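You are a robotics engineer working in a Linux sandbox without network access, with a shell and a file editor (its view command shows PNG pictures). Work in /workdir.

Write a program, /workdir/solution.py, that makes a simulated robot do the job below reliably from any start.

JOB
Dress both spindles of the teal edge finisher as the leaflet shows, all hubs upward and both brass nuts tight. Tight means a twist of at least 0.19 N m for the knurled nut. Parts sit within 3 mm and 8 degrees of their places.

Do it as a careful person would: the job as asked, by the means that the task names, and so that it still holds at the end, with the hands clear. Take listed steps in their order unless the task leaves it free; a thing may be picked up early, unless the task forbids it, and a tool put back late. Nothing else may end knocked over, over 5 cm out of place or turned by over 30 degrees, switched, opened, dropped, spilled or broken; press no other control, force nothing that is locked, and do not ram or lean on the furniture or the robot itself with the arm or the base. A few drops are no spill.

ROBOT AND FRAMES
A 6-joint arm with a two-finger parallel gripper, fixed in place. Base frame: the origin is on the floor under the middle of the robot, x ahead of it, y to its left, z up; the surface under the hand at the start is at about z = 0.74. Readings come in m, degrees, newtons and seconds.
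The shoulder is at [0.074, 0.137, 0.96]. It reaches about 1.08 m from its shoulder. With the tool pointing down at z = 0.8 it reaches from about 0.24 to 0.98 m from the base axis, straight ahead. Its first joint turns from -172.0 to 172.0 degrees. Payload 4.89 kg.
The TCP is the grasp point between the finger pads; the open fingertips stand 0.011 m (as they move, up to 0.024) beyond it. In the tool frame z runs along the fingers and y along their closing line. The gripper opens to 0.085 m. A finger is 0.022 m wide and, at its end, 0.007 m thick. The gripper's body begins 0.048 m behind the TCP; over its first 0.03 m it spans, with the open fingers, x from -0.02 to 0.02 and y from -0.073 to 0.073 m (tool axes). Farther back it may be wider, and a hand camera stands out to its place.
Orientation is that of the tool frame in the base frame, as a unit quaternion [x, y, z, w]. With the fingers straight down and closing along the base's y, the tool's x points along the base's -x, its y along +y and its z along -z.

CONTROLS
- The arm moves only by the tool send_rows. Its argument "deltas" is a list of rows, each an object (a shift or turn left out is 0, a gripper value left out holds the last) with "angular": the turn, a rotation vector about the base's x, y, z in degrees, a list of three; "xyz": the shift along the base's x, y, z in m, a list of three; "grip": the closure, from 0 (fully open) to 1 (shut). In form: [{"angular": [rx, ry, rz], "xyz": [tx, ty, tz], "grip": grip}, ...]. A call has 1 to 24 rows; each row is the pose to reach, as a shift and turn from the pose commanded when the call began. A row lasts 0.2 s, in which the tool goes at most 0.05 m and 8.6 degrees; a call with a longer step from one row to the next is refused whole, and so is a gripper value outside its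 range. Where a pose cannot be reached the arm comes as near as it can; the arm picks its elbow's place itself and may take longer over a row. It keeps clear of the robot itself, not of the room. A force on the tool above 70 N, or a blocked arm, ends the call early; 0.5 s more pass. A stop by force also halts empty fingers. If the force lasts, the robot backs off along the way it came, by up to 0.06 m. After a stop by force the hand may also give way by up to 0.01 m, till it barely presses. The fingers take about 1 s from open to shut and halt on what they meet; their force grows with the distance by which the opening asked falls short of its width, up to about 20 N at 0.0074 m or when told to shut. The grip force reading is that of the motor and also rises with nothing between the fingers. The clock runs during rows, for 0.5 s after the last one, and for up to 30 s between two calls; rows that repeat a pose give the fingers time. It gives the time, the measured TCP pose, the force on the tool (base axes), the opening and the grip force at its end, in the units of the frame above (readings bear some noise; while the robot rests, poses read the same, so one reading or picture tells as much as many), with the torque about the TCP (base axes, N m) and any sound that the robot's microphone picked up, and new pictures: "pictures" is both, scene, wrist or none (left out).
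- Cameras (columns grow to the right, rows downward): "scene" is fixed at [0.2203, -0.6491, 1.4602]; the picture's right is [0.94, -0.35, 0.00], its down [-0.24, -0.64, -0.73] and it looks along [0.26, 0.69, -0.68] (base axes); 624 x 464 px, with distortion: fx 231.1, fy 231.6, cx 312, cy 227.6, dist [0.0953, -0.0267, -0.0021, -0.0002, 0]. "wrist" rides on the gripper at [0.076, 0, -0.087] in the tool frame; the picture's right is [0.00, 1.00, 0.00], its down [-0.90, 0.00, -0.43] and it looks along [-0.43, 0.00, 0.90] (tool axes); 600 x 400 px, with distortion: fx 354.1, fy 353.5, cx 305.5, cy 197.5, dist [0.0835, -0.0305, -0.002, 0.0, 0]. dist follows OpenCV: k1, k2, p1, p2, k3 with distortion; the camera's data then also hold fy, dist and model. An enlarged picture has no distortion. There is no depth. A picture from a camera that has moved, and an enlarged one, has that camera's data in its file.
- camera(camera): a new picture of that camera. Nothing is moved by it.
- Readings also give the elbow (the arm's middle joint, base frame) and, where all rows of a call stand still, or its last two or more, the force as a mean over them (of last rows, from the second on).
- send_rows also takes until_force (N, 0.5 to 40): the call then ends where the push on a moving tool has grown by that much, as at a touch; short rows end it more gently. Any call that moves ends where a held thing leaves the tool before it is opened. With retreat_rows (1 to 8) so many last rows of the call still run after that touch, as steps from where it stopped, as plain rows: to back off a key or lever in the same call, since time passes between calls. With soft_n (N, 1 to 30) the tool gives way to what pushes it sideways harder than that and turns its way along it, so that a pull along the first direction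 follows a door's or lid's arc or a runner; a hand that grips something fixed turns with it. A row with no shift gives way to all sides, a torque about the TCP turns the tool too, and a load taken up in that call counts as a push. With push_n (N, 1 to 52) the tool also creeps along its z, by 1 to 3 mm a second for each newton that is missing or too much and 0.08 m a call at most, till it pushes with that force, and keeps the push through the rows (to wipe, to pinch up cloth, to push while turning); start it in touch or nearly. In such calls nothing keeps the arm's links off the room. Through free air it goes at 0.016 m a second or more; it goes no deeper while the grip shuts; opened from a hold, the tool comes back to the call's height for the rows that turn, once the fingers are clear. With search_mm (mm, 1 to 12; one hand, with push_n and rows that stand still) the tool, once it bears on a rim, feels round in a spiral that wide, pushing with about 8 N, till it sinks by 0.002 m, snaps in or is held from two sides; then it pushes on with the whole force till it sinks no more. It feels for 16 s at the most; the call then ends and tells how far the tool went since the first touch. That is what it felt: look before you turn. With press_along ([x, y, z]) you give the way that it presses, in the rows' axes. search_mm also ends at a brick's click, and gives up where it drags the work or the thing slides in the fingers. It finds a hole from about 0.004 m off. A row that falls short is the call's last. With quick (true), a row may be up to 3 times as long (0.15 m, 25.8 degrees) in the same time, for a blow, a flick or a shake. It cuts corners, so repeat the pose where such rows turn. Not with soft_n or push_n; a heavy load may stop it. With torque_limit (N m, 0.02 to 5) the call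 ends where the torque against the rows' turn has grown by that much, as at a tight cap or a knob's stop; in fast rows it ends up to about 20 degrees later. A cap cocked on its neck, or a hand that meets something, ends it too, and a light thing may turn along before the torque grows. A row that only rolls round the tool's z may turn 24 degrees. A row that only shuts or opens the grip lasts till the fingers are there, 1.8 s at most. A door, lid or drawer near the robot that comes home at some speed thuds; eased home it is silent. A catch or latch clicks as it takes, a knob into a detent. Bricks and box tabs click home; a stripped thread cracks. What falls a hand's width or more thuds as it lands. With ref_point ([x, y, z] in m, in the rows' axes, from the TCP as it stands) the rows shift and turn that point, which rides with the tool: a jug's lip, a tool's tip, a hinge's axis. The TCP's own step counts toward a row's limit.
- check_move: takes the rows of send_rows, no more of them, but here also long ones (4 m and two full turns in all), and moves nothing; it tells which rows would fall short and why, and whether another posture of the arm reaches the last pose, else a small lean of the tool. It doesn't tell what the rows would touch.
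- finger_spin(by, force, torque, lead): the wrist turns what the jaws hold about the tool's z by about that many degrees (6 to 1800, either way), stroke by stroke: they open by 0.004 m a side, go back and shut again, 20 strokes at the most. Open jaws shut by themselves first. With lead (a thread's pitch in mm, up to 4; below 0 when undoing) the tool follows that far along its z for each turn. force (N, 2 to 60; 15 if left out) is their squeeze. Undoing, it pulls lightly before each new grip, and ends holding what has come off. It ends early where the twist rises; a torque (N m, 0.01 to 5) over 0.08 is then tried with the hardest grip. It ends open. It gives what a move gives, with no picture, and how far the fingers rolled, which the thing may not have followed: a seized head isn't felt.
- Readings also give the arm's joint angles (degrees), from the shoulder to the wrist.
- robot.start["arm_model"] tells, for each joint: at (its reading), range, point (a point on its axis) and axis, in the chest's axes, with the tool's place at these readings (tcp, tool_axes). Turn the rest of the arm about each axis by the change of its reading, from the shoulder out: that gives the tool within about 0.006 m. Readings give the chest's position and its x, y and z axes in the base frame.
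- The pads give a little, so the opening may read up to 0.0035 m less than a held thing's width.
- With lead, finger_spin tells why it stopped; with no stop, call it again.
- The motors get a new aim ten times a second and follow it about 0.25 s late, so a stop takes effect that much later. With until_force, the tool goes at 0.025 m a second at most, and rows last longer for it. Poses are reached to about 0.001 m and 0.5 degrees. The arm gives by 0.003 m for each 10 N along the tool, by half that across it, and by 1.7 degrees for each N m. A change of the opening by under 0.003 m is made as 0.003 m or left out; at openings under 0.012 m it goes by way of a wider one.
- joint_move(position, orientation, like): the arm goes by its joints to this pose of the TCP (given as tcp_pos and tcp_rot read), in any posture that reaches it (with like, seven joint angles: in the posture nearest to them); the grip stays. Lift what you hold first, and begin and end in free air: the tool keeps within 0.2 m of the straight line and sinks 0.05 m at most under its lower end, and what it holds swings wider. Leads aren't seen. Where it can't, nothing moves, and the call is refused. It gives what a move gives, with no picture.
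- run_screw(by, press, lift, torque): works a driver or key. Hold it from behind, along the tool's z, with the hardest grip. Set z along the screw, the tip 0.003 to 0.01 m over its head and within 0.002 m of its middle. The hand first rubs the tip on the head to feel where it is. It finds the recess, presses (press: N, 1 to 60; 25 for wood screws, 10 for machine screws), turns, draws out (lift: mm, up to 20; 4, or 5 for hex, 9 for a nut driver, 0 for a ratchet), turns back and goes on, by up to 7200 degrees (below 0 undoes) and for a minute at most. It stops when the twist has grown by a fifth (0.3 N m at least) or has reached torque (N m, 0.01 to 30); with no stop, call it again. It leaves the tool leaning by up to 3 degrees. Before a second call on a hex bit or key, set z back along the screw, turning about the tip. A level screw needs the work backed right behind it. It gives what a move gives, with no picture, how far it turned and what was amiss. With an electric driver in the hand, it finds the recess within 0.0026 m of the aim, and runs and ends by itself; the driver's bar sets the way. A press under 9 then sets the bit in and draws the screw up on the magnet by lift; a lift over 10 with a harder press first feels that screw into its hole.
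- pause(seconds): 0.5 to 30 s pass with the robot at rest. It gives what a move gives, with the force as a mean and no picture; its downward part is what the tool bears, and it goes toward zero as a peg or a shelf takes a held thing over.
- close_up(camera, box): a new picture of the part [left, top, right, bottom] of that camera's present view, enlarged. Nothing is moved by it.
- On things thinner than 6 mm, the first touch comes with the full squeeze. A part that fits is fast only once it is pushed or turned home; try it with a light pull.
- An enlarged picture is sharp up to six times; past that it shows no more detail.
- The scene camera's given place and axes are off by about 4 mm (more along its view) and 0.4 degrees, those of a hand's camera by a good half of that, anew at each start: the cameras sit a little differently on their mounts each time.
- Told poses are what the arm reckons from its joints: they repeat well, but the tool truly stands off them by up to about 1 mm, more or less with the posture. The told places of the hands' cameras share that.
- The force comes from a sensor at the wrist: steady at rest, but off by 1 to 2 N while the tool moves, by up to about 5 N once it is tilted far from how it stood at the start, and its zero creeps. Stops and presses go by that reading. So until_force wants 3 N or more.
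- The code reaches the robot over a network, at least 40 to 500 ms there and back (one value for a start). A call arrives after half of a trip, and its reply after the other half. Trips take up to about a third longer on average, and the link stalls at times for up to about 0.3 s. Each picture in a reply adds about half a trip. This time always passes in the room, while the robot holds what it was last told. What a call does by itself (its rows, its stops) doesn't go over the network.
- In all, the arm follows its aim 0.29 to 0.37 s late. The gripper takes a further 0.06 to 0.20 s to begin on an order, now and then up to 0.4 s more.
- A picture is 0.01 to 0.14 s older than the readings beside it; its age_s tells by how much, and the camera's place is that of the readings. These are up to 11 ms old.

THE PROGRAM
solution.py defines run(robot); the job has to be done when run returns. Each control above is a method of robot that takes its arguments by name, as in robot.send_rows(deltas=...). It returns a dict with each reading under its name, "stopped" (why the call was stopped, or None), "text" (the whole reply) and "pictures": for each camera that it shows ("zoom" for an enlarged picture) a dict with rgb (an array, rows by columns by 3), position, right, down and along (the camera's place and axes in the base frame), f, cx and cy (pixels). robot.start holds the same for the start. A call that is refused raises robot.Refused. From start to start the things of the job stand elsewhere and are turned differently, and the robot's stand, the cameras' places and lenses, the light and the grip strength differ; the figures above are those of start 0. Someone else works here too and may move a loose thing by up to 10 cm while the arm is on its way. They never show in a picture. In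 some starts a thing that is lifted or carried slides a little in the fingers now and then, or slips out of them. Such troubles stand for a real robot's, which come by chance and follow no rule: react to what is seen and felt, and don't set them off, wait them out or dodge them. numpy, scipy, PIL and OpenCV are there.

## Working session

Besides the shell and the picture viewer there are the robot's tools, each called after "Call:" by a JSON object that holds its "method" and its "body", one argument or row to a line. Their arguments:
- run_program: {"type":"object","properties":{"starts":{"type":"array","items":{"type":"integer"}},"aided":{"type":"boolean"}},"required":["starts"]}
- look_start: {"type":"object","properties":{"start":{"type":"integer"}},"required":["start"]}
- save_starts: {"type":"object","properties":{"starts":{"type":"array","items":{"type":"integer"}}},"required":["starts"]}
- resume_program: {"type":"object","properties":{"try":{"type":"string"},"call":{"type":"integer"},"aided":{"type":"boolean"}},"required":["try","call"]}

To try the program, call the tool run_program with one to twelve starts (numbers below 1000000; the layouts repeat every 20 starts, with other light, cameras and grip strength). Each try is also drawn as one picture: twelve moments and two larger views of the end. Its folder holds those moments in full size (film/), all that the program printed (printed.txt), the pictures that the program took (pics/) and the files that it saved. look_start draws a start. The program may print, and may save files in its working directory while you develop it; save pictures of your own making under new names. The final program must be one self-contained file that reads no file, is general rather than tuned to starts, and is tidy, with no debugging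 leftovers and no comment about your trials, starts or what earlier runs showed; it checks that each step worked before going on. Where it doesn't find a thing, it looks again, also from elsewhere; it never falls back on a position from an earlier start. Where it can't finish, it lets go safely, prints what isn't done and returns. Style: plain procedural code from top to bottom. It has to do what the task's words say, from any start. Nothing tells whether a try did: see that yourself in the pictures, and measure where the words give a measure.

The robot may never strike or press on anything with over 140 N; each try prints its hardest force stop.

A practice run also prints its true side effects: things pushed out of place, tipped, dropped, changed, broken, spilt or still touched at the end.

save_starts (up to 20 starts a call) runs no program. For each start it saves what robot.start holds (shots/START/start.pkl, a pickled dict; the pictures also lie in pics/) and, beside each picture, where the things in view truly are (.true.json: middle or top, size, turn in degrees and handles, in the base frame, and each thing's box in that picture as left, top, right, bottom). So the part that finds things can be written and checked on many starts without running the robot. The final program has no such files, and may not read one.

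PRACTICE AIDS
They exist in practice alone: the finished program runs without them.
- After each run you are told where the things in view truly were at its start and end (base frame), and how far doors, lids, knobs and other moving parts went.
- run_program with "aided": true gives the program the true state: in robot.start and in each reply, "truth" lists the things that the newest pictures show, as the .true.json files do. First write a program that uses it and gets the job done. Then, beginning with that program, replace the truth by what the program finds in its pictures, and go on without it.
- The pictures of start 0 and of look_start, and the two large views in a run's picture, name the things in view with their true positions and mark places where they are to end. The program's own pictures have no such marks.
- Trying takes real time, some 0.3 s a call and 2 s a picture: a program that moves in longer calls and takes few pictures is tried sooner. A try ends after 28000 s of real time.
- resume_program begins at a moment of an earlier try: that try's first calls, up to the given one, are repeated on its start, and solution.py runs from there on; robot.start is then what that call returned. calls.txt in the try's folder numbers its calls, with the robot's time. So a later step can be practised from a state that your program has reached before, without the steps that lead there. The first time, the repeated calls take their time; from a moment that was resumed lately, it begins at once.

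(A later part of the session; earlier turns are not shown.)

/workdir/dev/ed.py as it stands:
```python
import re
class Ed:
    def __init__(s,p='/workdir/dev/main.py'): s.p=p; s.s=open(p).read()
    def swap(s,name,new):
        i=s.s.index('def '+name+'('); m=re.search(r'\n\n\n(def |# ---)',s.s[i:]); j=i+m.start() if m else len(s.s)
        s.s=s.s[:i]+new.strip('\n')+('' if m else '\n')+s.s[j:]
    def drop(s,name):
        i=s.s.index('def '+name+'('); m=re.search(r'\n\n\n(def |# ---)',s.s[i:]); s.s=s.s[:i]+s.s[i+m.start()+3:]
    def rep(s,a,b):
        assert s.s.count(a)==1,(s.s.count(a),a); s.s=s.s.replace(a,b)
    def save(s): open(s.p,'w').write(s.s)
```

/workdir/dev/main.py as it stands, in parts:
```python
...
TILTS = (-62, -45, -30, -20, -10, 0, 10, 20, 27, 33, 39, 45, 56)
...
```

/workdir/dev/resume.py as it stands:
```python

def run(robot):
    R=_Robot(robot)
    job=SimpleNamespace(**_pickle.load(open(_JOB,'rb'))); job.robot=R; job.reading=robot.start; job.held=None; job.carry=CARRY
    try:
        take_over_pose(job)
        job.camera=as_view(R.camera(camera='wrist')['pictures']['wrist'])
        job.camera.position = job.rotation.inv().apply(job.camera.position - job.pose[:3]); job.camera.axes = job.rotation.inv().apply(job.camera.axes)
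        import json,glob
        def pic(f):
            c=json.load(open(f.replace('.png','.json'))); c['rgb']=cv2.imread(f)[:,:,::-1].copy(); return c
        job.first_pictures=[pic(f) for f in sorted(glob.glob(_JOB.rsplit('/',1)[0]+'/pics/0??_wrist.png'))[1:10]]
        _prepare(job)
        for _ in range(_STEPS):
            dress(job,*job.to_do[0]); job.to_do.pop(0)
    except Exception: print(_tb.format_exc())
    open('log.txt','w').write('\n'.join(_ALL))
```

```bash
cd /workdir; cp dev/main_v8.py dev/main.py; python3 - <<'E'
import sys; sys.path.insert(0,'dev')
from ed import Ed
e=Ed()
e.rep("TILTS = (-62, -45, -30, -20, -10, 0, 10, 20, 27, 33, 39, 45, 56)\n","TILTS = (-62, -45, -30, -20, -10, 0, 10, 20, 27, 33, 39, 45, 53)  # beyond 53 the camera hangs below the fingers\n")
e.rep("if left > 64:","if left > 67:")
e.rep("product((0, 10, 25, 55), (-30, 0, 30))","product((0, 10, 25, max(TILTS)), (-30, 0, 30))")
e.save()
E
awk 'length>120' dev/main.py
(cat dev/main.py dev/hooks.py dev/resume.py; printf "_JOB='/workdir/runs/045_start6101/job_287.pkl'; _STEPS=1\ndef _prepare(job):\n    pass\n") > solution.py; grep -v truth runs/045_start6000/log.txt | grep -n -A12 "left the tool" | cut -c1-200 | head -40; ls runs/045_start6000/*.pkl
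```

```text
74:  [78] t=167.6 p=[0.84, -0.0112, 0.887] F=[-0.3, -0.4, 0.0] T=[0.06, -0.03, -0.02] w=0.0 g=31.7 stopped in row 5: the held thing left the tool; the commanded pose is now the measured one 
75:Trying again: stopped in row 5: the held thing left the tool; the commanded pose is now the measured one
76-  [80] t=170.1 p=[0.8401, -0.0112, 0.8869] F=[0.0, -0.5, 0.0] T=[0.06, 0.01, -0.01] w=0.0128 g=0.2  
77-  [83] t=175.8 p=[0.6871, 0.1195, 0.9644] F=[0.1, -0.2, -0.2] T=[0.03, 0.01, -0.01] w=0.0848 g=0.0  
78-  [84] best_outline () -> ([0.717, 0.1255, 0.8184, 0.0, 0.0, 0.0], 0.0847)
79-  [84] height_on_spindle (flange, left) -> None
80-  [85] t=177.5 p=[0.6871, 0.1195, 0.9644] F=[0.1, -0.5, -0.2] T=[0.06, 0.0, 0.0] w=0.0848 g=0.0  
81-  [104] plan_grasp () -> (0.0000, ([0.5688, 0.051, 0.766, 5.7233, 0.0, 0.0], 0.0340, 0.0460, 0.0080, [0.0, 0.0], (0.0000, 0), True))
82-  [104] plan_grasp () -> (0.0000, ([0.5688, 0.051, 0.766, 5.7233, 0.0, 0.0], 0.0340, 0.0460, 0.0080, [0.0, 0.0], (0.0000, 0), True))
83-  [104] plan_grasp () -> (0.0000, ([0.791, 0.2903, 0.7824, 21.6566, 0.0, 0.0], 0.0360, 0.0480, 0.0055, [0.0, 0.0], (0.0000, 0), True))
84-  [104] plan_grasp () -> (0.0000, ([0.791, 0.2903, 0.7824, 21.6566, 0.0, 0.0], 0.0360, 0.0480, 0.0055, [0.0, 0.0], (0.0000, 0), True))
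85-  [104] plan_grasp () -> (27.0000, ([0.8192, -0.0197, 0.769, -171.4881, 0.0, 0.0], 0.0280, 0.0400, 0.0035, [0.0, 0.0], (0.0000, 0), True))
86-  [104] plan_grasp () -> (27.0000, ([0.8192, -0.0197, 0.769, -171.4881, 0.0, 0.0], 0.0280, 0.0400, 0.0035, [0.0, 0.0], (0.0000, 0), True))
87-  [106] t=223.8 p=[0.819, -0.0198, 0.9645] F=[0.1, 0.1, 0.1] T=[-0.02, 0.01, -0.01] w=0.0848 g=0.1  
runs/045_start6000/job.pkl
runs/045_start6000/job_179.pkl
runs/045_start6000/job_202.pkl
runs/045_start6000/job_227.pkl
runs/045_start6000/job_250.pkl
runs/045_start6000/job_273.pkl
runs/045_start6000/job_296.pkl
runs/045_start6000/job_319.pkl
runs/045_start6000/job_345.pkl
runs/045_start6000/job_42.pkl
```

Call:
{"method": "resume_program", "body": {
  "try": "045_start6101",
  "call": 287
}}

```text
start 6101: the program ran to its end; ended at 978 s after 54 calls; force stops 0; side effects: none; picture: runs/047_start6101/film.png
truly, at the start (base frame, m): steel flange middle [0.544, 0.062, 0.747], turned 3.0 degrees; bristle wheel middle [0.694, 0.087, 0.755], turned -19.0 degrees; grooved burnisher middle [0.584, 0.305, 0.754], turned -106.0 degrees; steel flange middle [0.47, -0.588, 0.747], turned 153.0 degrees; cotton wheel middle [0.859, -0.47, 0.754], turned -92.0 degrees; felt wheel middle [0.382, -0.141, 0.753], turned 101.0 degrees; spacer middle [0.845, -0.329, 0.746], turned -21.0 degrees; knurled nut middle [0.362, 0.109, 0.748], turned -161.0 degrees; knurled nut middle [0.522, -0.5, 0.748], turned 139.0 degrees; leaflet middle [0.903, 0.181, 0.873], turned -92.0 degrees
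truly, at the end (base frame, m): bristle wheel middle [0.617, -0.075, 0.831], turned -30.0 degrees; grooved burnisher middle [0.617, -0.075, 0.86], turned -150.0 degrees; cotton wheel middle [0.617, -0.225, 0.83], turned -90.0 degrees; felt wheel middle [0.617, -0.225, 0.857], turned 90.0 degrees; spacer middle [0.617, -0.225, 0.876], turned -30.0 degrees; knurled nut middle [0.617, -0.075, 0.882], turned -177.0 degrees; knurled nut middle [0.617, -0.225, 0.891], turned 7.0 degrees
```

```bash
cd /workdir; grep -v "truth" runs/047_start6101/log.txt | cut -c1-230 | sed -n 3,20p
(cat dev/main.py dev/hooks.py dev/resume.py; printf "_JOB='/workdir/runs/045_start6000/job_42.pkl'; _STEPS=2\ndef _prepare(job):\n    job.loose=[]; look_around(job,'flange',0)\n") > solution.py
```

```text
  [10] fit_pose (nut) -> (0.6662, [0.6149, -0.3952, 0.746], [-0.0013, 0.0004, -1.0])
  [10] measure_fallen () -> True
  [10] find_part (nut) -> {kind=nut, xy=[0.6149, -0.3952], floor=0.7393, axis=[-0.0, -0.0, -1.0], spin=0, score=0.8718, settled=False, misses=0}
  [10] plan_grasp () -> (285.0000, ([0.6036, -0.3921, 0.7643, -15.4574, 53.0, 0.0], 0.0340, 0.0460, 0.0040, [0.0, 0.0], (-62.0000, 0), False))
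  [12] t=714.3 p=[0.6029, -0.3917, 0.9648] F=[-2.0, 0.3, 0.8] T=[0.01, -0.04, 0.05] w=0.046 g=0.0  
  [13] t=719.7 p=[0.6031, -0.3919, 0.8448] F=[-1.9, 0.5, 1.6] T=[0.01, 0.05, 0.02] w=0.046 g=0.0  
  [14] t=723.8 p=[0.6032, -0.3918, 0.7648] F=[-2.4, 0.3, 1.4] T=[0.03, -0.01, 0.08] w=0.046 g=0.1  
  [16] t=726.4 p=[0.6031, -0.3919, 0.7649] F=[-2.3, 0.1, 1.5] T=[0.01, -0.02, 0.06] w=0.034 g=43.8  
  [17] t=727.8 p=[0.6032, -0.3917, 0.7744] F=[-2.5, 0.7, -0.2] T=[-0.04, -0.11, 0.03] w=0.034 g=44.0  
  [18] free_spots () -> ([0.448, -0.28], [0.474, -0.358], [0.446, -0.2], [0.544, -0.398], [0.622, -0.422])
  [21] t=742.5 p=[0.4561, -0.2985, 0.7611] F=[3.0, -1.1, -0.8] T=[0.22, 0.27, 0.26] w=0.034 g=44.1 stopped in row 23: TOUCH 
  [22] t=743.8 p=[0.4561, -0.2985, 0.7611] F=[2.7, -1.6, -1.3] T=[0.23, 0.26, 0.22] w=0.0467 g=0.0  
  [25] t=750.8 p=[0.4477, -0.2797, 0.9643] F=[-0.4, 0.0, -0.2] T=[0.01, -0.07, 0.01] w=0.0853 g=0.0  
  [32] fit_pose (nut) -> (0.7550, [0.4513, -0.2996, 0.7459], [-0.0189, -0.0187, 0.9996])
  [32] measure_fallen () -> True
  [32] find_part (nut) -> {kind=nut, xy=[0.4513, -0.2996], floor=0.7393, axis=[0.0, 0.0, 1.0], spin=0, score=1.0000, settled=False, misses=0}
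  [32] plan_grasp () -> (0.0000, ([0.4513, -0.2996, 0.7659, -37.4441, 0.0, 0.0], 0.0340, 0.0460, 0.0080, [0.0, 0.0], (0.0000, 0), True))
  [34] t=777.2 p=[0.4507, -0.2998, 0.964] F=[-0.5, -0.5, 0.2] T=[0.1, -0.09, 0.01] w=0.0464 g=0.1  
```

Call:
{"method": "resume_program", "body": {
  "try": "045_start6000",
  "call": 84
}}

```text
start 6000: the program ran to its end; ended at 580 s after 166 calls; force stops 0; side effects: none; picture: runs/048_start6000/film.png
truly, at the start (base frame, m): steel flange middle [0.669, 0.329, 0.747], turned 99.0 degrees; bristle wheel middle [0.793, 0.29, 0.755], turned 97.0 degrees; grooved burnisher middle [0.508, 0.22, 0.754], turned -126.0 degrees; steel flange middle [0.862, 0.05, 0.747], turned 63.0 degrees; cotton wheel middle [0.509, -0.079, 0.754], turned 144.0 degrees; felt wheel middle [0.64, -0.257, 0.753], turned 19.0 degrees; spacer middle [0.839, -0.142, 0.746], turned -151.0 degrees; knurled nut middle [0.774, 0.468, 0.748], turned -72.0 degrees; knurled nut middle [0.57, 0.051, 0.748], turned 68.0 degrees
truly, at the end (base frame, m): steel flange middle [0.717, -0.025, 0.809], turned 89.0 degrees; bristle wheel middle [0.793, 0.29, 0.755], turned 97.0 degrees; grooved burnisher middle [0.508, 0.22, 0.754], turned -126.0 degrees; steel flange middle [0.717, 0.125, 0.809], turned 91.0 degrees; cotton wheel middle [0.509, -0.079, 0.754], turned 144.0 degrees; felt wheel middle [0.64, -0.257, 0.753], turned 19.0 degrees; spacer middle [0.839, -0.142, 0.746], turned -151.0 degrees; knurled nut middle [0.774, 0.468, 0.748], turned -72.0 degrees; knurled nut middle [0.57, 0.051, 0.748], turned 68.0 degrees
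<112>SLIP
```

```bash
cd /workdir; grep -v "truth" runs/048_start6000/log.txt | cut -c1-230 | grep -A16 "53.0, 0.0\]" | head -60
```

```text
  [53] plan_grasp () -> (283.0000, ([0.5281, 0.3496, 0.7632, 36.755, 53.0, 0.0], 0.0480, 0.0600, 0.0040, [0.0, 0.0], (-62.0000, 0), False))
  [55] t=312.2 p=[0.5278, 0.3499, 0.965] F=[0.9, 0.1, -2.3] T=[0.24, -0.14, -0.05] w=0.0604 g=0.1  
  [56] t=317.8 p=[0.5277, 0.3495, 0.8472] F=[0.9, -0.3, -1.9] T=[0.27, -0.11, 0.01] w=0.0604 g=0.0  
  [57] t=322.1 p=[0.5276, 0.3496, 0.7639] F=[0.3, -0.2, -2.1] T=[0.25, -0.17, -0.04] w=0.0604 g=0.0  
  [59] t=325.4 p=[0.5275, 0.3495, 0.7642] F=[0.4, 0.0, 0.4] T=[0.27, -0.19, -0.08] w=0.048 g=40.9  
  [60] t=327.0 p=[0.5277, 0.3495, 0.7733] F=[0.4, -0.3, -3.3] T=[0.28, -0.2, -0.04] w=0.048 g=40.2  
  [61] free_spots () -> ([0.534, 0.354], [0.54, 0.434], [0.618, 0.456], [0.606, 0.244], [0.582, 0.146])
  [64] t=341.3 p=[0.5418, 0.3724, 0.7672] F=[-2.5, 0.0, 0.7] T=[0.03, -0.12, 0.41] w=0.048 g=40.3 stopped in row 20: TOUCH 
  [65] t=342.6 p=[0.5415, 0.3715, 0.7673] F=[-2.2, -0.9, 0.7] T=[0.08, -0.1, 0.33] w=0.0604 g=0.1  
  [68] t=349.7 p=[0.5338, 0.3539, 0.9647] F=[0.9, 0.0, -0.1] T=[0.01, 0.14, -0.01] w=0.0852 g=0.0  
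  [75] fit_pose (flange) -> (0.6071, [0.5359, 0.37, 0.7452], [-0.0096, 0.005, 0.9999])
  [75] measure_fallen () -> True
  [75] find_part (flange) -> {kind=flange, xy=[0.5359, 0.37], floor=0.7394, axis=[0.0, 0.0, 1.0], spin=0, score=1.0000, settled=False, misses=0}
  [75] plan_grasp () -> (0.0000, ([0.5359, 0.37, 0.769, 37.8586, 0.0, 0.0], 0.0280, 0.0400, 0.0035, [0.0, 0.0], (0.0000, 0), True))
  [77] t=375.8 p=[0.536, 0.3697, 0.9648] F=[-0.3, -0.2, -0.1] T=[0.02, -0.04, 0.0] w=0.04 g=0.0  
  [78] t=381.4 p=[0.5361, 0.3699, 0.8477] F=[0.1, 0.1, -0.5] T=[-0.01, 0.02, -0.01] w=0.04 g=0.0  
  [79] t=385.6 p=[0.5358, 0.3697, 0.7693] F=[0.5, -0.2, 0.3] T=[0.04, 0.08, -0.01] w=0.04 g=0.1  
```

```bash
cd /workdir; cp dev/main.py dev/main_v9.py; cat dev/exp11.py; (cat dev/main.py dev/hooks.py dev/exp11.py; echo "_KINDS=list(PARTS); _MODES=['edge','top','wheel','spindle']; _SEED=2") > solution.py
```

```text
_rng=[None]; _dropped={}
_slide=slide_on
def slide_on(job,side):
    kind=job.held.kind; key=(kind,side); rng=_rng[0]; P=PARTS[kind]
    if key in _dropped or kind not in _KINDS: return _slide(job,side)
    _dropped[key]=1; mid=(job.spindles['left']+job.spindles['right'])/2
    mode=rng.choice(_MODES)
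    wheels=[e for e in job.loose if 'wheel' in e.kind and e.score>0.7 and in_reach(pose_at(e.xy,job.table+CARRY,0))]
    if mode=='wheel' and wheels:
        xy=wheels[rng.integers(len(wheels))].xy+rng.uniform(0.035,0.05+P.radius*0.4)*direction(rng.uniform(0,360)); z=0.09
    elif mode=='spindle':
        xy=job.spindles[side]+rng.uniform(0,0.004)*direction(rng.uniform(0,360)); z=0.215
    else:
        s=rng.choice([0,0,0,1,2,3]); u=rng.uniform(-1,1); out=rng.uniform(0.1,0.5)*P.radius if mode!='top' else -rng.uniform(0.015,0.04)
        xy=mid+[(-0.06-out,0.13*u),(0.06+out,0.13*u),(0.05*u,-0.138-out),(0.05*u,0.138+out)][s]; z=0.225 if mode=='top' or rng.random()<0.4 or any('wheel' in k for k in job.dressed['left']) else 0.11
    travel(job,pulled_into_reach(pose_at(xy,job.table+CARRY,bearing(xy)+(-175 if xy[0]>mid[0]+0.03 and z<0.2 else 0))))
    move_to_height(job,job.table+z,step=0.005,touch=4)
    set_opening(job,job.reading['gripper_width']+0.013); job.robot.pause(seconds=2.0); rise(job); set_opening(job,FULL_OPENING)
    T=job.robot.camera(camera='wrist').get('truth') or []
    print('Trying: DROPPED',kind,mode,*[(*t['centre'],t['tilt']) for t in T if kind in t['name'] and np.linalg.norm(t['centre'][:2]-xy)<0.2])
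    raise Setback('dropped')
_run2=run
def run(robot):
    _rng[0]=np.random.default_rng(int(abs(robot.start['tcp_pos'][0])*1e4)+_SEED); _run2(robot)
```

Call:
{"method": "run_program", "body": {
  "starts": [5200,5201,5204,5207,5212,5213,5216,5217],
  "aided": true
}}

```text
start 5200: the program ran to its end; ended at 2128 s after 968 calls; force stops 0; side effects: fin nut was dropped, not set down; fin mop was dropped, not set down; fin flange was dropped, not set down; picture: runs/049_start5200/film.png
truly, at the start (base frame, m): steel flange middle [0.669, 0.329, 0.747], turned 99.0 degrees; bristle wheel middle [0.792, 0.291, 0.755], turned 97.0 degrees; grooved burnisher middle [0.508, 0.22, 0.754], turned -126.0 degrees; steel flange middle [0.862, 0.051, 0.747], turned 63.0 degrees; cotton wheel middle [0.509, -0.079, 0.754], turned 144.0 degrees; felt wheel middle [0.64, -0.257, 0.753], turned 19.0 degrees; spacer middle [0.839, -0.142, 0.746], turned -151.0 degrees; knurled nut middle [0.774, 0.468, 0.748], turned -72.0 degrees; knurled nut middle [0.57, 0.051, 0.748], turned 68.0 degrees
truly, at the end (base frame, m): bristle wheel middle [0.717, 0.125, 0.831], turned 90.0 degrees; grooved burnisher middle [0.717, 0.125, 0.86], turned 150.0 degrees; cotton wheel middle [0.717, -0.025, 0.83], turned 30.0 degrees; felt wheel middle [0.717, -0.025, 0.857], turned 150.0 degrees; spacer middle [0.717, -0.025, 0.876], turned -150.0 degrees; knurled nut middle [0.156, 0.137, 0.054], turned 81.0 degrees; knurled nut middle [0.717, 0.125, 0.882], turned 56.0 degrees
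<62> DROPPED flange edge (0.534, 0.091, 0.747, 0)
<134> DROPPED flange top (0.69, 0.007, 0.799, 5) (0.717, 0.125, 0.809, 0)
<204> DROPPED bristle wheel spindle (0.719, 0.125, 0.885, 5)
<246> DROPPED burnisher top (0.677, -0.039, 0.813, 25)
<336> DROPPED cotton wheel edge (0.546, 0.077, 0.766, 14)
<427> DROPPED felt wheel edge (0.563, -0.069, 0.753, 180)
<521> DROPPED spacer wheel (0.703, -0.231, 0.746, 0)
<593> DROPPED nut edge (0.594, 0.064, 0.748, 180) (0.564, 0.046, 0.748, 0)
<691> DROPPED nut spindle (0.717, 0.125, 0.882, 0)
<871> no nut is to be seen
<963> no nut is to be seen
<968> Stopped: the nut could not be fitted on the right spindle
<968> Not done: nut (right)

start 5201: the program ran to its end; ended at 2189 s after 893 calls; force stops 0; side effects: none; picture: runs/049_start5201/film.png
truly, at the start (base frame, m): steel flange middle [0.544, 0.062, 0.747], turned 3.0 degrees; bristle wheel middle [0.694, 0.087, 0.755], turned -19.0 degrees; grooved burnisher middle [0.584, 0.305, 0.754], turned -106.0 degrees; steel flange middle [0.47, -0.588, 0.747], turned 153.0 degrees; cotton wheel middle [0.859, -0.47, 0.754], turned -92.0 degrees; felt wheel middle [0.382, -0.141, 0.753], turned 101.0 degrees; spacer middle [0.845, -0.329, 0.746], turned -21.0 degrees; knurled nut middle [0.362, 0.109, 0.748], turned -161.0 degrees; knurled nut middle [0.522, -0.5, 0.748], turned 139.0 degrees
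truly, at the end (base frame, m): bristle wheel middle [0.617, -0.075, 0.831], turned -30.0 degrees; grooved burnisher middle [0.617, -0.075, 0.86], turned -150.0 degrees; cotton wheel middle [0.617, -0.225, 0.83], turned -150.0 degrees; felt wheel middle [0.617, -0.225, 0.857], turned -90.0 degrees; spacer middle [0.617, -0.225, 0.876], turned -30.0 degrees; knurled nut middle [0.617, -0.075, 0.882], turned -176.0 degrees; knurled nut middle [0.617, -0.225, 0.891], turned 122.0 degrees
<62> DROPPED flange spindle (0.615, -0.08, 0.889, 49)
<135> the flange does not go on the spindle
<166> DROPPED flange edge (0.617, -0.075, 0.809, 0) (0.823, -0.246, 0.747, 0)
<240> DROPPED bristle wheel spindle (0.617, -0.075, 0.831, 0)
<266> DROPPED burnisher wheel (0.391, -0.183, 0.768, 0)
<309>SLIP <419> DROPPED cotton wheel spindle (0.627, -0.23, 0.902, 49)
<553> DROPPED felt wheel wheel (0.591, 0.01, 0.784, 54)
<644> DROPPED spacer edge (0.504, -0.12, 0.746, 0)
<716> DROPPED nut wheel (0.577, -0.459, 0.748, 180)
<813> DROPPED nut edge (0.617, -0.075, 0.882, 0) (0.456, -0.123, 0.748, 180)
<893> Both spindles are dressed and both nuts are tight.

start 5204: the program ran to its end; ended at 2564 s after 1100 calls; force stops 0; side effects: fin nut on the floor; fin brush was dropped, not set down; fin flange was dropped, not set down; fin mop was dropped, not set down; fin nut was dropped, not set down; picture: runs/049_start5204/film.png
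truly, at the start (base frame, m): steel flange middle [0.853, 0.038, 0.747], turned -133.0 degrees; bristle wheel middle [0.508, 0.051, 0.755], turned -110.0 degrees; grooved burnisher middle [0.721, 0.368, 0.754], turned 173.0 degrees; steel flange middle [0.557, -0.08, 0.747], turned -66.0 degrees; cotton wheel middle [0.827, -0.467, 0.754], turned -38.0 degrees; felt wheel middle [0.872, -0.137, 0.753], turned 179.0 degrees; spacer middle [0.512, -0.323, 0.746], turned -79.0 degrees; knurled nut middle [0.635, 0.227, 0.748], turned -114.0 degrees; knurled nut middle [0.598, -0.17, 0.748], turned -164.0 degrees
truly, at the end (base frame, m): bristle wheel middle [0.717, 0.075, 0.831], turned 30.0 degrees; grooved burnisher middle [0.717, 0.074, 0.86], turned 90.0 degrees; cotton wheel middle [0.717, -0.075, 0.83], turned 90.0 degrees; felt wheel middle [0.717, -0.075, 0.857], turned -151.0 degrees; spacer middle [0.717, -0.075, 0.876], turned -150.0 degrees; knurled nut middle [0.717, 0.075, 0.882], turned -124.0 degrees
<51> the flange is not between the fingers
<85> DROPPED flange spindle (0.853, 0.038, 0.747, 0)
<146> stopped in row 16: the arm was blocked (forearm on something outside)
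<221> DROPPED flange top (0.717, 0.075, 0.809, 0) (0.673, 0.118, 0.797, 0)
<255> the flange is not between the fingers
<308> DROPPED bristle wheel edge (0.589, -0.098, 0.755, 180)
<402> DROPPED burnisher top (0.692, -0.11, 0.813, 156)
<510> DROPPED cotton wheel edge (0.751, -0.157, 0.79, 58)
<602> DROPPED felt wheel spindle (0.717, -0.075, 0.891, 1)
<644> DROPPED spacer wheel (0.533, 0.02, 0.746, 180)
<716> DROPPED nut wheel (0.542, -0.004, 0.748, 180)
<814> DROPPED nut edge (0.717, 0.075, 0.882, 0)
<893> the nut could not be taken where it lay
<1003> no nut is to be seen
<1095> no nut is to be seen
<1100> Stopped: the nut could not be fitted on the right spindle
<1100> Not done: nut (right)

start 5207: the program ran to its end; ended at 2353 s after 987 calls; force stops 0; side effects: none; picture: runs/049_start5207/film.png
truly, at the start (base frame, m): steel flange middle [0.818, 0.384, 0.747], turned 138.0 degrees; bristle wheel middle [0.792, 0.261, 0.755], turned -33.0 degrees; grooved burnisher middle [0.643, 0.17, 0.754], turned 122.0 degrees; steel flange middle [0.653, 0.027, 0.747], turned 125.0 degrees; cotton wheel middle [0.958, -0.487, 0.754], turned 90.0 degrees; felt wheel middle [0.99, -0.177, 0.753], turned 34.0 degrees; spacer middle [0.735, -0.511, 0.746], turned 66.0 degrees; knurled nut middle [0.785, 0.146, 0.748], turned 171.0 degrees; knurled nut middle [0.909, -0.08, 0.748], turned -82.0 degrees
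truly, at the end (base frame, m): bristle wheel middle [0.817, 0.025, 0.831], turned 90.0 degrees; grooved burnisher middle [0.817, 0.025, 0.86], turned 150.0 degrees; cotton wheel middle [0.817, -0.125, 0.83], turned -30.0 degrees; felt wheel middle [0.817, -0.125, 0.857], turned -89.0 degrees; spacer middle [0.817, -0.125, 0.876], turned 32.0 degrees; knurled nut middle [0.817, 0.025, 0.882], turned -119.0 degrees; knurled nut middle [0.817, -0.125, 0.891], turned -45.0 degrees
<61> DROPPED flange top (0.778, 0.059, 0.797, 0)
<134> DROPPED flange spindle (0.817, 0.025, 0.809, 0) (0.817, -0.125, 0.809, 0)
<160> DROPPED bristle wheel edge (0.935, -0.03, 0.764, 11)
<224>SLIP <297> DROPPED burnisher top (0.84, -0.058, 0.804, 0)
<388> DROPPED cotton wheel top (0.707, -0.087, 0.754, 180)
<493>SLIP <542> DROPPED felt wheel wheel (0.678, -0.073, 0.762, 153)
<636> DROPPED spacer edge (0.79, 0.202, 0.746, 0)
<708> DROPPED nut edge
<746>SLIP <789>SLIP <895> DROPPED nut top (0.817, 0.025, 0.882, 0) (0.848, -0.127, 0.87, 36)
<987> Both spindles are dressed and both nuts are tight.

start 5212: the program ran to its end; ended at 1935 s after 847 calls; force stops 0; side effects: none; picture: runs/049_start5212/film.png
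truly, at the start (base frame, m): steel flange middle [0.612, 0.418, 0.747], turned 111.0 degrees; bristle wheel middle [0.621, -0.038, 0.755], turned 128.0 degrees; grooved burnisher middle [0.647, 0.132, 0.754], turned -132.0 degrees; steel flange middle [0.686, -0.271, 0.747], turned -83.0 degrees; cotton wheel middle [0.875, -0.38, 0.754], turned 126.0 degrees; felt wheel middle [0.891, -0.192, 0.753], turned 131.0 degrees; spacer middle [0.773, -0.228, 0.746], turned 114.0 degrees; knurled nut middle [0.569, 0.113, 0.748], turned 22.0 degrees; knurled nut middle [0.585, -0.359, 0.748], turned 157.0 degrees
truly, at the end (base frame, m): bristle wheel middle [0.767, 0.075, 0.831], turned -30.0 degrees; grooved burnisher middle [0.767, 0.075, 0.86], turned -90.0 degrees; cotton wheel middle [0.767, -0.076, 0.83], turned 30.0 degrees; felt wheel middle [0.767, -0.075, 0.857], turned 90.0 degrees; spacer middle [0.728, 0.018, 0.796], turned -81.0 degrees; knurled nut middle [0.569, 0.113, 0.748], turned 22.0 degrees; knurled nut middle [0.585, -0.359, 0.748], turned 157.0 degrees
<62> DROPPED flange edge (0.666, -0.006, 0.751, 164)
<156> DROPPED flange edge (0.767, 0.075, 0.809, 0) (0.811, 0.325, 0.747, 0)
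<231> DROPPED bristle wheel wheel (0.854, -0.157, 0.796, 18)
<322> DROPPED burnisher top (0.733, -0.041, 0.804, 0)
<415> DROPPED cotton wheel wheel (0.882, -0.118, 0.763, 10)
<505> DROPPED felt wheel wheel (0.681, 0.001, 0.781, 47)
<596> DROPPED spacer spindle (0.728, 0.018, 0.796, 180)
<630> the spacer could not be taken where it lay
<644> the spacer could not be taken where it lay
<676> the spacer could not be taken where it lay
<759> no spacer is to be seen
<842> no spacer is to be seen
<847> Stopped: the spacer could not be fitted on the right spindle
<847> Not done: spacer (right), nut (left), nut (right)

start 5213: the program ran to its end; ended at 2378 s after 1034 calls; force stops 0; side effects: fin nut on the floor; picture: runs/049_start5213/film.png
truly, at the start (base frame, m): steel flange middle [0.867, 0.181, 0.747], turned -114.0 degrees; bristle wheel middle [0.806, 0.343, 0.755], turned 51.0 degrees; grooved burnisher middle [0.619, 0.385, 0.754], turned 159.0 degrees; steel flange middle [0.664, -0.225, 0.747], turned 51.0 degrees; cotton wheel middle [0.885, -0.011, 0.754], turned -166.0 degrees; felt wheel middle [0.544, -0.045, 0.753], turned 142.0 degrees; spacer middle [0.758, -0.264, 0.746], turned -106.0 degrees; knurled nut middle [0.592, 0.076, 0.748], turned -46.0 degrees; knurled nut middle [0.545, -0.198, 0.748], turned -175.0 degrees
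truly, at the end (base frame, m): bristle wheel middle [0.717, 0.074, 0.831], turned 149.0 degrees; grooved burnisher middle [0.717, 0.075, 0.86], turned -90.0 degrees; cotton wheel middle [0.717, -0.075, 0.83], turned -90.0 degrees; felt wheel middle [0.717, -0.075, 0.857], turned -90.0 degrees; spacer middle [0.717, -0.075, 0.876], turned -91.0 degrees; knurled nut middle [0.143, -0.374, 0.011], turned 58.0 degrees; knurled nut middle [0.717, 0.075, 0.882], turned -138.0 degrees
<62> DROPPED flange edge (0.575, -0.107, 0.747, 180) (0.664, -0.225, 0.747, 0)
<158> DROPPED flange edge (0.678, -0.274, 0.747, 180)
<255> DROPPED bristle wheel wheel (0.895, 0.062, 0.766, 13)
<346> DROPPED burnisher edge (0.636, 0.233, 0.764, 90)
<441> DROPPED cotton wheel top (0.767, -0.188, 0.778, 31)
<532> DROPPED felt wheel wheel (0.873, -0.056, 0.753, 180)
<626> DROPPED spacer edge
<718> DROPPED nut wheel (0.545, -0.198, 0.748, 0)
<919> no nut is to be seen
<1029> no nut is to be seen
<1034> Stopped: the nut could not be fitted on the right spindle
<1034> Not done: nut (right)

start 5216: the program ran to its end; ended at 1522 s after 662 calls; force stops 0; side effects: none; picture: runs/049_start5216/film.png
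truly, at the start (base frame, m): steel flange middle [0.64, -0.011, 0.747], turned -52.0 degrees; bristle wheel middle [0.75, 0.203, 0.755], turned -155.0 degrees; grooved burnisher middle [0.686, 0.316, 0.754], turned -2.0 degrees; steel flange middle [0.677, -0.467, 0.747], turned -79.0 degrees; cotton wheel middle [0.554, -0.14, 0.754], turned -66.0 degrees; felt wheel middle [0.916, -0.176, 0.753], turned 50.0 degrees; spacer middle [0.746, -0.231, 0.746], turned 16.0 degrees; knurled nut middle [0.929, -0.009, 0.748], turned -180.0 degrees; knurled nut middle [0.671, -0.386, 0.748], turned 69.0 degrees
truly, at the end (base frame, m): bristle wheel middle [0.767, 0.025, 0.831], turned -90.0 degrees; grooved burnisher middle [0.767, 0.025, 0.86], turned 30.0 degrees; steel flange middle [0.767, -0.125, 0.809], turned 93.0 degrees; cotton wheel middle [0.744, -0.169, 0.837], turned -55.0 degrees; felt wheel middle [0.916, -0.176, 0.753], turned 50.0 degrees; spacer middle [0.746, -0.231, 0.746], turned 16.0 degrees; knurled nut middle [0.929, -0.009, 0.748], turned -180.0 degrees; knurled nut middle [0.671, -0.386, 0.748], turned 69.0 degrees
<62> DROPPED flange spindle (0.767, 0.025, 0.809, 0)
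<86> DROPPED flange top (0.767, 0.025, 0.809, 0)
<148> the bristle wheel is not between the fingers
<181> DROPPED bristle wheel top (0.726, -0.046, 0.805, 0)
<254> DROPPED burnisher top
<326> DROPPED cotton wheel top (0.744, -0.169, 0.837, 50)
<369> the cotton wheel could not be taken where it lay
<419> the cotton wheel could not be taken where it lay
<538> no cotton wheel is to be seen
<657> no cotton wheel is to be seen
<662> Stopped: the cotton wheel could not be fitted on the right spindle
<662> Not done: cotton wheel (right), felt wheel (right), spacer (right), nut (left), nut (right)

start 5217: the program ran to its end; ended at 2265 s after 940 calls; force stops 0; side effects: fin nut was dropped, not set down; fin flange was dropped, not set down; picture: runs/049_start5217/film.png
truly, at the start (base frame, m): steel flange middle [0.587, 0.007, 0.747], turned 169.0 degrees; bristle wheel middle [0.551, 0.171, 0.755], turned 58.0 degrees; grooved burnisher middle [0.652, 0.347, 0.754], turned 37.0 degrees; steel flange middle [0.624, -0.323, 0.747], turned 30.0 degrees; cotton wheel middle [0.961, -0.341, 0.754], turned 171.0 degrees; felt wheel middle [0.553, -0.114, 0.753], turned -48.0 degrees; spacer middle [0.841, -0.185, 0.746], turned 66.0 degrees; knurled nut middle [0.921, 0.094, 0.748], turned -73.0 degrees; knurled nut middle [0.76, -0.232, 0.748], turned 15.0 degrees
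truly, at the end (base frame, m): bristle wheel middle [0.767, 0.075, 0.831], turned 30.0 degrees; grooved burnisher middle [0.767, 0.075, 0.86], turned -90.0 degrees; cotton wheel middle [0.767, -0.075, 0.83], turned -90.0 degrees; felt wheel middle [0.767, -0.075, 0.857], turned -30.0 degrees; spacer middle [0.767, -0.075, 0.876], turned 90.0 degrees; knurled nut middle [0.767, 0.075, 0.882], turned -87.0 degrees; knurled nut middle [0.767, -0.075, 0.891], turned 54.0 degrees
<61> DROPPED flange top (0.725, 0.061, 0.799, 6)
<152> DROPPED flange top (0.799, 0.113, 0.797, 0) (0.767, 0.075, 0.809, 0)
<191> the flange is not between the fingers
<248> DROPPED bristle wheel spindle (0.767, 0.075, 0.831, 0)
<273> DROPPED burnisher spindle
<312> the burnisher could not be taken where it lay
<365>SLIP <457> DROPPED cotton wheel wheel (0.527, -0.065, 0.769, 18)
<548> DROPPED felt wheel spindle (0.639, -0.006, 0.753, 0)
<625> DROPPED spacer wheel (0.73, -0.206, 0.746, 0)
<691>SLIP <736> DROPPED nut top (0.894, 0.115, 0.748, 0)
<779>SLIP <883> DROPPED nut spindle (0.767, 0.075, 0.882, 0)
<940> Both spindles are dressed and both nuts are tight.
```

```bash
cd /workdir; grep -v truth runs/049_start5204/log.txt | cut -c1-260 | grep -B14 -A16 "^Trying again: stopped in row 16"; echo; grep -v truth runs/049_start5216/log.txt | cut -c1-220 | awk '/DROPPED cotton/{f=1} f' | grep -v " t=" | head -40
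```

```text
  [133] height_on_spindle (flange, left) -> 0.8004
===== flange right t 269.1 call 133
  [133] plan_grasp () -> (0.0000, ([0.5971, -0.1702, 0.766, -17.5859, 0.0, 0.0], 0.0340, 0.0460, 0.0080, [0.0, 0.0], (0.0000, 0), True))
  [133] plan_grasp () -> (0.0000, ([0.5971, -0.1702, 0.766, -17.5859, 0.0, 0.0], 0.0340, 0.0460, 0.0080, [0.0, 0.0], (0.0000, 0), True))
  [133] plan_grasp () -> (0.0000, ([0.8722, -0.1401, 0.7784, -9.7851, 0.0, 0.0], 0.0360, 0.0480, 0.0055, [0.0, 0.0], (0.0000, 0), True))
  [133] plan_grasp () -> (0.0000, ([0.8722, -0.1401, 0.7784, -9.7851, 0.0, 0.0], 0.0360, 0.0480, 0.0055, [0.0, 0.0], (0.0000, 0), True))
  [135] t=274.1 p=[0.8662, 0.2483, 0.9643] F=[-0.4, -0.3, 0.2] T=[0.04, -0.05, -0.02] w=0.0849 g=0.0  
  [142] fit_pose (flange) -> (0.6943, [0.8787, 0.2533, 0.7457], [0.01, 0.0271, -0.9996])
  [142] measure_fallen () -> True
  [142] find_part (flange) -> {kind=flange, xy=[0.8787, 0.2533], floor=0.7394, axis=[-0.0, -0.0, -1.0], spin=0, score=0.5500, settled=False, misses=0}
  [142] plan_grasp () -> (310.0000, ([0.8686, 0.2538, 0.7632, -2.8068, 53.0, 0.0], 0.0480, 0.0600, 0.0040, [0.0, 0.0], (-62.0000, 0), False))
  [144] t=301.9 p=[0.8682, 0.2542, 0.9645] F=[-0.1, 0.7, 0.9] T=[0.02, 0.14, -0.01] w=0.0601 g=0.0  
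  [145] t=307.5 p=[0.8685, 0.254, 0.847] F=[0.0, 0.7, 1.1] T=[0.03, 0.17, -0.01] w=0.0601 g=0.1  
  [146] t=311.9 p=[0.8689, 0.2546, 0.8045] F=[-0.2, 0.7, 0.4] T=[0.03, 0.07, -0.03] w=0.0601 g=0.1 stopped in row 16: the arm was blocked (forearm on something outside); the commanded pose is now the measured one 
Trying again: stopped in row 16: the arm was blocked (forearm on something outside); the commanded pose is now the measured one
  [148] t=314.4 p=[0.8688, 0.2546, 0.8046] F=[-0.5, 0.6, 0.3] T=[0.04, 0.04, -0.02] w=0.0728 g=0.0  
  [151] t=321.0 p=[0.6869, -0.071, 0.9646] F=[-0.1, 0.2, -0.2] T=[-0.04, 0.02, -0.01] w=0.0849 g=0.1  
  [152] best_outline () -> ([0.7171, -0.0748, 0.8164, 0.0, 0.0, 0.0], 0.1239)
  [152] height_on_spindle (flange, right) -> None
  [152] plan_grasp () -> (0.0000, ([0.5971, -0.1702, 0.766, -17.5859, 0.0, 0.0], 0.0340, 0.0460, 0.0080, [0.0, 0.0], (0.0000, 0), True))
  [152] plan_grasp () -> (0.0000, ([0.5971, -0.1702, 0.766, -17.5859, 0.0, 0.0], 0.0340, 0.0460, 0.0080, [0.0, 0.0], (0.0000, 0), True))
  [152] plan_grasp () -> (0.0000, ([0.8722, -0.1401, 0.7784, -9.7851, 0.0, 0.0], 0.0360, 0.0480, 0.0055, [0.0, 0.0], (0.0000, 0), True))
  [152] plan_grasp () -> (0.0000, ([0.8722, -0.1401, 0.7784, -9.7851, 0.0, 0.0], 0.0360, 0.0480, 0.0055, [0.0, 0.0], (0.0000, 0), True))
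  [154] t=326.4 p=[0.8779, 0.2532, 0.9643] F=[-0.2, 0.0, 0.0] T=[-0.02, -0.03, 0.0] w=0.0849 g=0.0  
  [161] fit_pose (flange) -> (0.6963, [0.8786, 0.2533, 0.7452], [0.0015, 0.0056, -1.0])
  [161] measure_fallen () -> True
  [161] find_part (flange) -> {kind=flange, xy=[0.8786, 0.2533], floor=0.7394, axis=[-0.0, -0.0, -1.0], spin=0, score=0.5500, settled=False, misses=0}
  [161] plan_grasp () -> (587.0000, ([0.8786, 0.2533, 0.7631, -2.8087, 0.0, 0.0], 0.0480, 0.0600, 0.0040, [0.0, 0.0], (0, 0), False))
  [163] t=353.2 p=[0.8783, 0.2532, 0.9648] F=[-0.1, -0.2, -0.3] T=[0.04, -0.01, 0.0] w=0.0601 g=0.1  
  [164] t=358.8 p=[0.8785, 0.2532, 0.8465] F=[-0.3, 0.3, 0.2] T=[-0.04, -0.02, 0.0] w=0.0601 g=0.1  
  [165] t=363.1 p=[0.8787, 0.2531, 0.7634] F=[-0.1, 0.4, 0.0] T=[-0.06, 0.02, 0.0] w=0.0601 g=0.0  

Trying: DROPPED cotton wheel top (0.744, -0.169, 0.837, 50)
Trying again: dropped
  [331] best_outline () -> ([0.7667, -0.1259, 0.8836, 0.0, 0.0, 0.0], 0.1055)
  [331] height_on_spindle (cotton wheel, right) -> None
  [351] plan_grasp () -> (18.0000, ([0.7436, -0.2351, 0.7653, -98.9799, 0.0, 0.0], 0.0260, 0.0380, 0.0055, [0.0, 0.0], (0.0000, 0), True))
  [351] plan_grasp () -> (18.0000, ([0.7436, -0.2351, 0.7653, -98.9799, 0.0, 0.0], 0.0260, 0.0380, 0.0055, [0.0, 0.0], (0.0000, 0), True))
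  [351] plan_grasp () -> (110.0000, ([0.9142, -0.1794, 0.7801, -11.8588, 10.0, 0.0], 0.0360, 0.0480, 0.0055, [0.0, 0.0], (10.0000, 0), True))
  [351] plan_grasp () -> (110.0000, ([0.9142, -0.1794, 0.7801, -11.8588, 10.0, 0.0], 0.0360, 0.0480, 0.0055, [0.0, 0.0], (10.0000, 0), True))
  [351] plan_grasp () -> (0.5000, ([0.9272, -0.011, 0.7662, 4.2748, 0.0, 0.0], 0.0340, 0.0460, 0.0080, [0.0, 0.0], (0.0000, 0), True))
  [351] plan_grasp () -> (0.5000, ([0.9272, -0.011, 0.7662, 4.2748, 0.0, 0.0], 0.0340, 0.0460, 0.0080, [0.0, 0.0], (0.0000, 0), True))
  [360] fit_pose (cotton wheel) -> (0.2284, [0.7679, -0.1635, 0.783], [0.5262, 0.0548, -0.8486])
  [360] measure_fallen () -> False
  [369] fit_pose (cotton wheel) -> (0.2796, [0.7791, -0.168, 0.7695], [0.0674, 0.2639, -0.9622])
  [369] measure_fallen () -> True
  [369] find_part (cotton wheel) -> {kind=cotton wheel, xy=[0.7791, -0.168], floor=0.7555, axis=[0.0674, 0.2639, -0.9622], spin=0, score=0.4745, settled=False, misses=0}
  [369] plan_grasp () -> (3585.5602, ([0.792, -0.1123, 0.8061, -13.1499, 0.0, -52.0], 0.0160, 0.0400, 0.0040, [-0.0025, -0.0107], (0, 52), False))
  [369] plan_grasp () -> (3585.8413, ([0.8264, -0.1121, 0.8061, -12.5584, 0.0, -52.0], 0.0160, 0.0400, 0.0040, [-0.0024, -0.0107], (0, 52), False))
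  [369] plan_grasp () -> (204.7151, ([0.8611, -0.1152, 0.806, -22.167, 0.0, -52.0], 0.0160, 0.0400, 0.0040, [-0.0042, -0.0102], (0, 52), False))
  [369] plan_grasp () -> (3586.1448, ([0.8245, -0.1029, 0.8061, -11.9194, 0.0, -52.0], 0.0160, 0.0400, 0.0040, [-0.0023, -0.0108], (0, 52), False))
  [369] plan_grasp () -> (214.2119, ([0.858, -0.0992, 0.806, -21.0998, 0.0, -52.0], 0.0160, 0.0400, 0.0040, [-0.004, -0.0103], (0, 52), False))
  [369] plan_grasp () -> (3586.4131, ([0.8205, -0.0944, 0.8061, -11.3546, 0.0, -52.0], 0.0160, 0.0400, 0.0040, [-0.0022, -0.0108], (0, 52), False))
  [369] plan_grasp () -> (3585.8886, ([0.846, -0.0828, 0.8061, -15.1457, 0.0, -52.0], 0.0160, 0.0400, 0.0040, [-0.0029, -0.0106], (0, 52), False))
  [369] plan_grasp () -> (3586.2472, ([0.8196, -0.0883, 0.8061, -15.9, 0.0, -52.0], 0.0160, 0.0400, 0.0040, [-0.003, -0.0106], (0, 52), False))
  [369] plan_grasp () -> (3585.5163, ([0.8357, -0.0702, 0.8061, -14.3626, 0.0, -52.0], 0.0160, 0.0400, 0.0040, [-0.0027, -0.0107], (0, 52), False))
  [369] plan_grasp () -> (3586.0986, ([0.812, -0.0826, 0.8061, -15.5874, 0.0, -52.0], 0.0160, 0.0400, 0.0040, [-0.003, -0.0106], (0, 52), False))
  [369] plan_grasp () -> (3585.7489, ([0.8227, -0.0605, 0.8061, -13.8046, 0.0, -52.0], 0.0160, 0.0400, 0.0040, [-0.0026, -0.0107], (0, 52), False))
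  [369] plan_grasp () -> (3586.0293, ([0.8034, -0.0791, 0.8061, -15.4417, 0.0, -52.0], 0.0160, 0.0400, 0.0040, [-0.0029, -0.0106], (0, 52), False))
  [369] plan_grasp () -> (3585.8847, ([0.8079, -0.0544, 0.8061, -13.519, 0.0, -52.0], 0.0160, 0.0400, 0.0040, [-0.0026, -0.0107], (0, 52), False))
  [369] plan_grasp () -> (3586.0469, ([0.7944, -0.0779, 0.8061, -15.4787, 0.0, -52.0], 0.0160, 0.0400, 0.0040, [-0.0029, -0.0106], (0, 52), False))
  [369] plan_grasp () -> (3585.8741, ([0.7924, -0.0524, 0.8061, -13.5414, 0.0, -52.0], 0.0160, 0.0400, 0.0040, [-0.0026, -0.0107], (0, 52), False))
  [369] plan_grasp () -> (3586.1533, ([0.7856, -0.0792, 0.8061, -15.7026, 0.0, -52.0], 0.0160, 0.0400, 0.0040, [-0.003, -0.0106], (0, 52), False))
  [369] plan_grasp () -> (3585.7083, ([0.7772, -0.0545, 0.8061, -13.8901, 0.0, -52.0], 0.0160, 0.0400, 0.0040, [-0.0026, -0.0107], (0, 52), False))
  [369] plan_grasp () -> (3586.3440, ([0.7775, -0.0828, 0.8061, -16.1038, 0.0, -52.0], 0.0160, 0.0400, 0.0040, [-0.0031, -0.0106], (0, 52), False))
  [369] plan_grasp () -> (3585.6099, ([0.7634, -0.0607, 0.8061, -14.5594, 0.0, -52.0], 0.0160, 0.0400, 0.0040, [-0.0028, -0.0106], (0, 52), False))
  [369] plan_grasp () -> (3586.2691, ([0.7657, -0.0872, 0.8061, -11.6579, 0.0, -52.0], 0.0160, 0.0400, 0.0040, [-0.0022, -0.0108], (0, 52), False))
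  [369] plan_grasp () -> (3586.0639, ([0.752, -0.0705, 0.8061, -15.5144, 0.0, -52.0], 0.0160, 0.0400, 0.0040, [-0.0029, -0.0106], (0, 52), False))
  [369] plan_grasp () -> (3585.9515, ([0.7608, -0.0946, 0.8061, -12.3263, 0.0, -52.0], 0.0160, 0.0400, 0.0040, [-0.0023, -0.0107], (0, 52), False))
  [369] plan_grasp () -> (3586.2544, ([0.7385, -0.082, 0.8061, -11.6887, 0.0, -52.0], 0.0160, 0.0400, 0.0040, [-0.0022, -0.0108], (0, 52), False))
  [369] plan_grasp () -> (3585.6034, ([0.7581, -0.1032, 0.8061, -13.0589, 0.0, -52.0], 0.0160, 0.0400, 0.0040, [-0.0025, -0.0107], (0, 52), False))
  [369] plan_grasp () -> (3585.6370, ([0.7339, -0.0967, 0.8061, -12.9881, 0.0, -52.0], 0.0160, 0.0400, 0.0040, [-0.0025, -0.0107], (0, 52), False))
```

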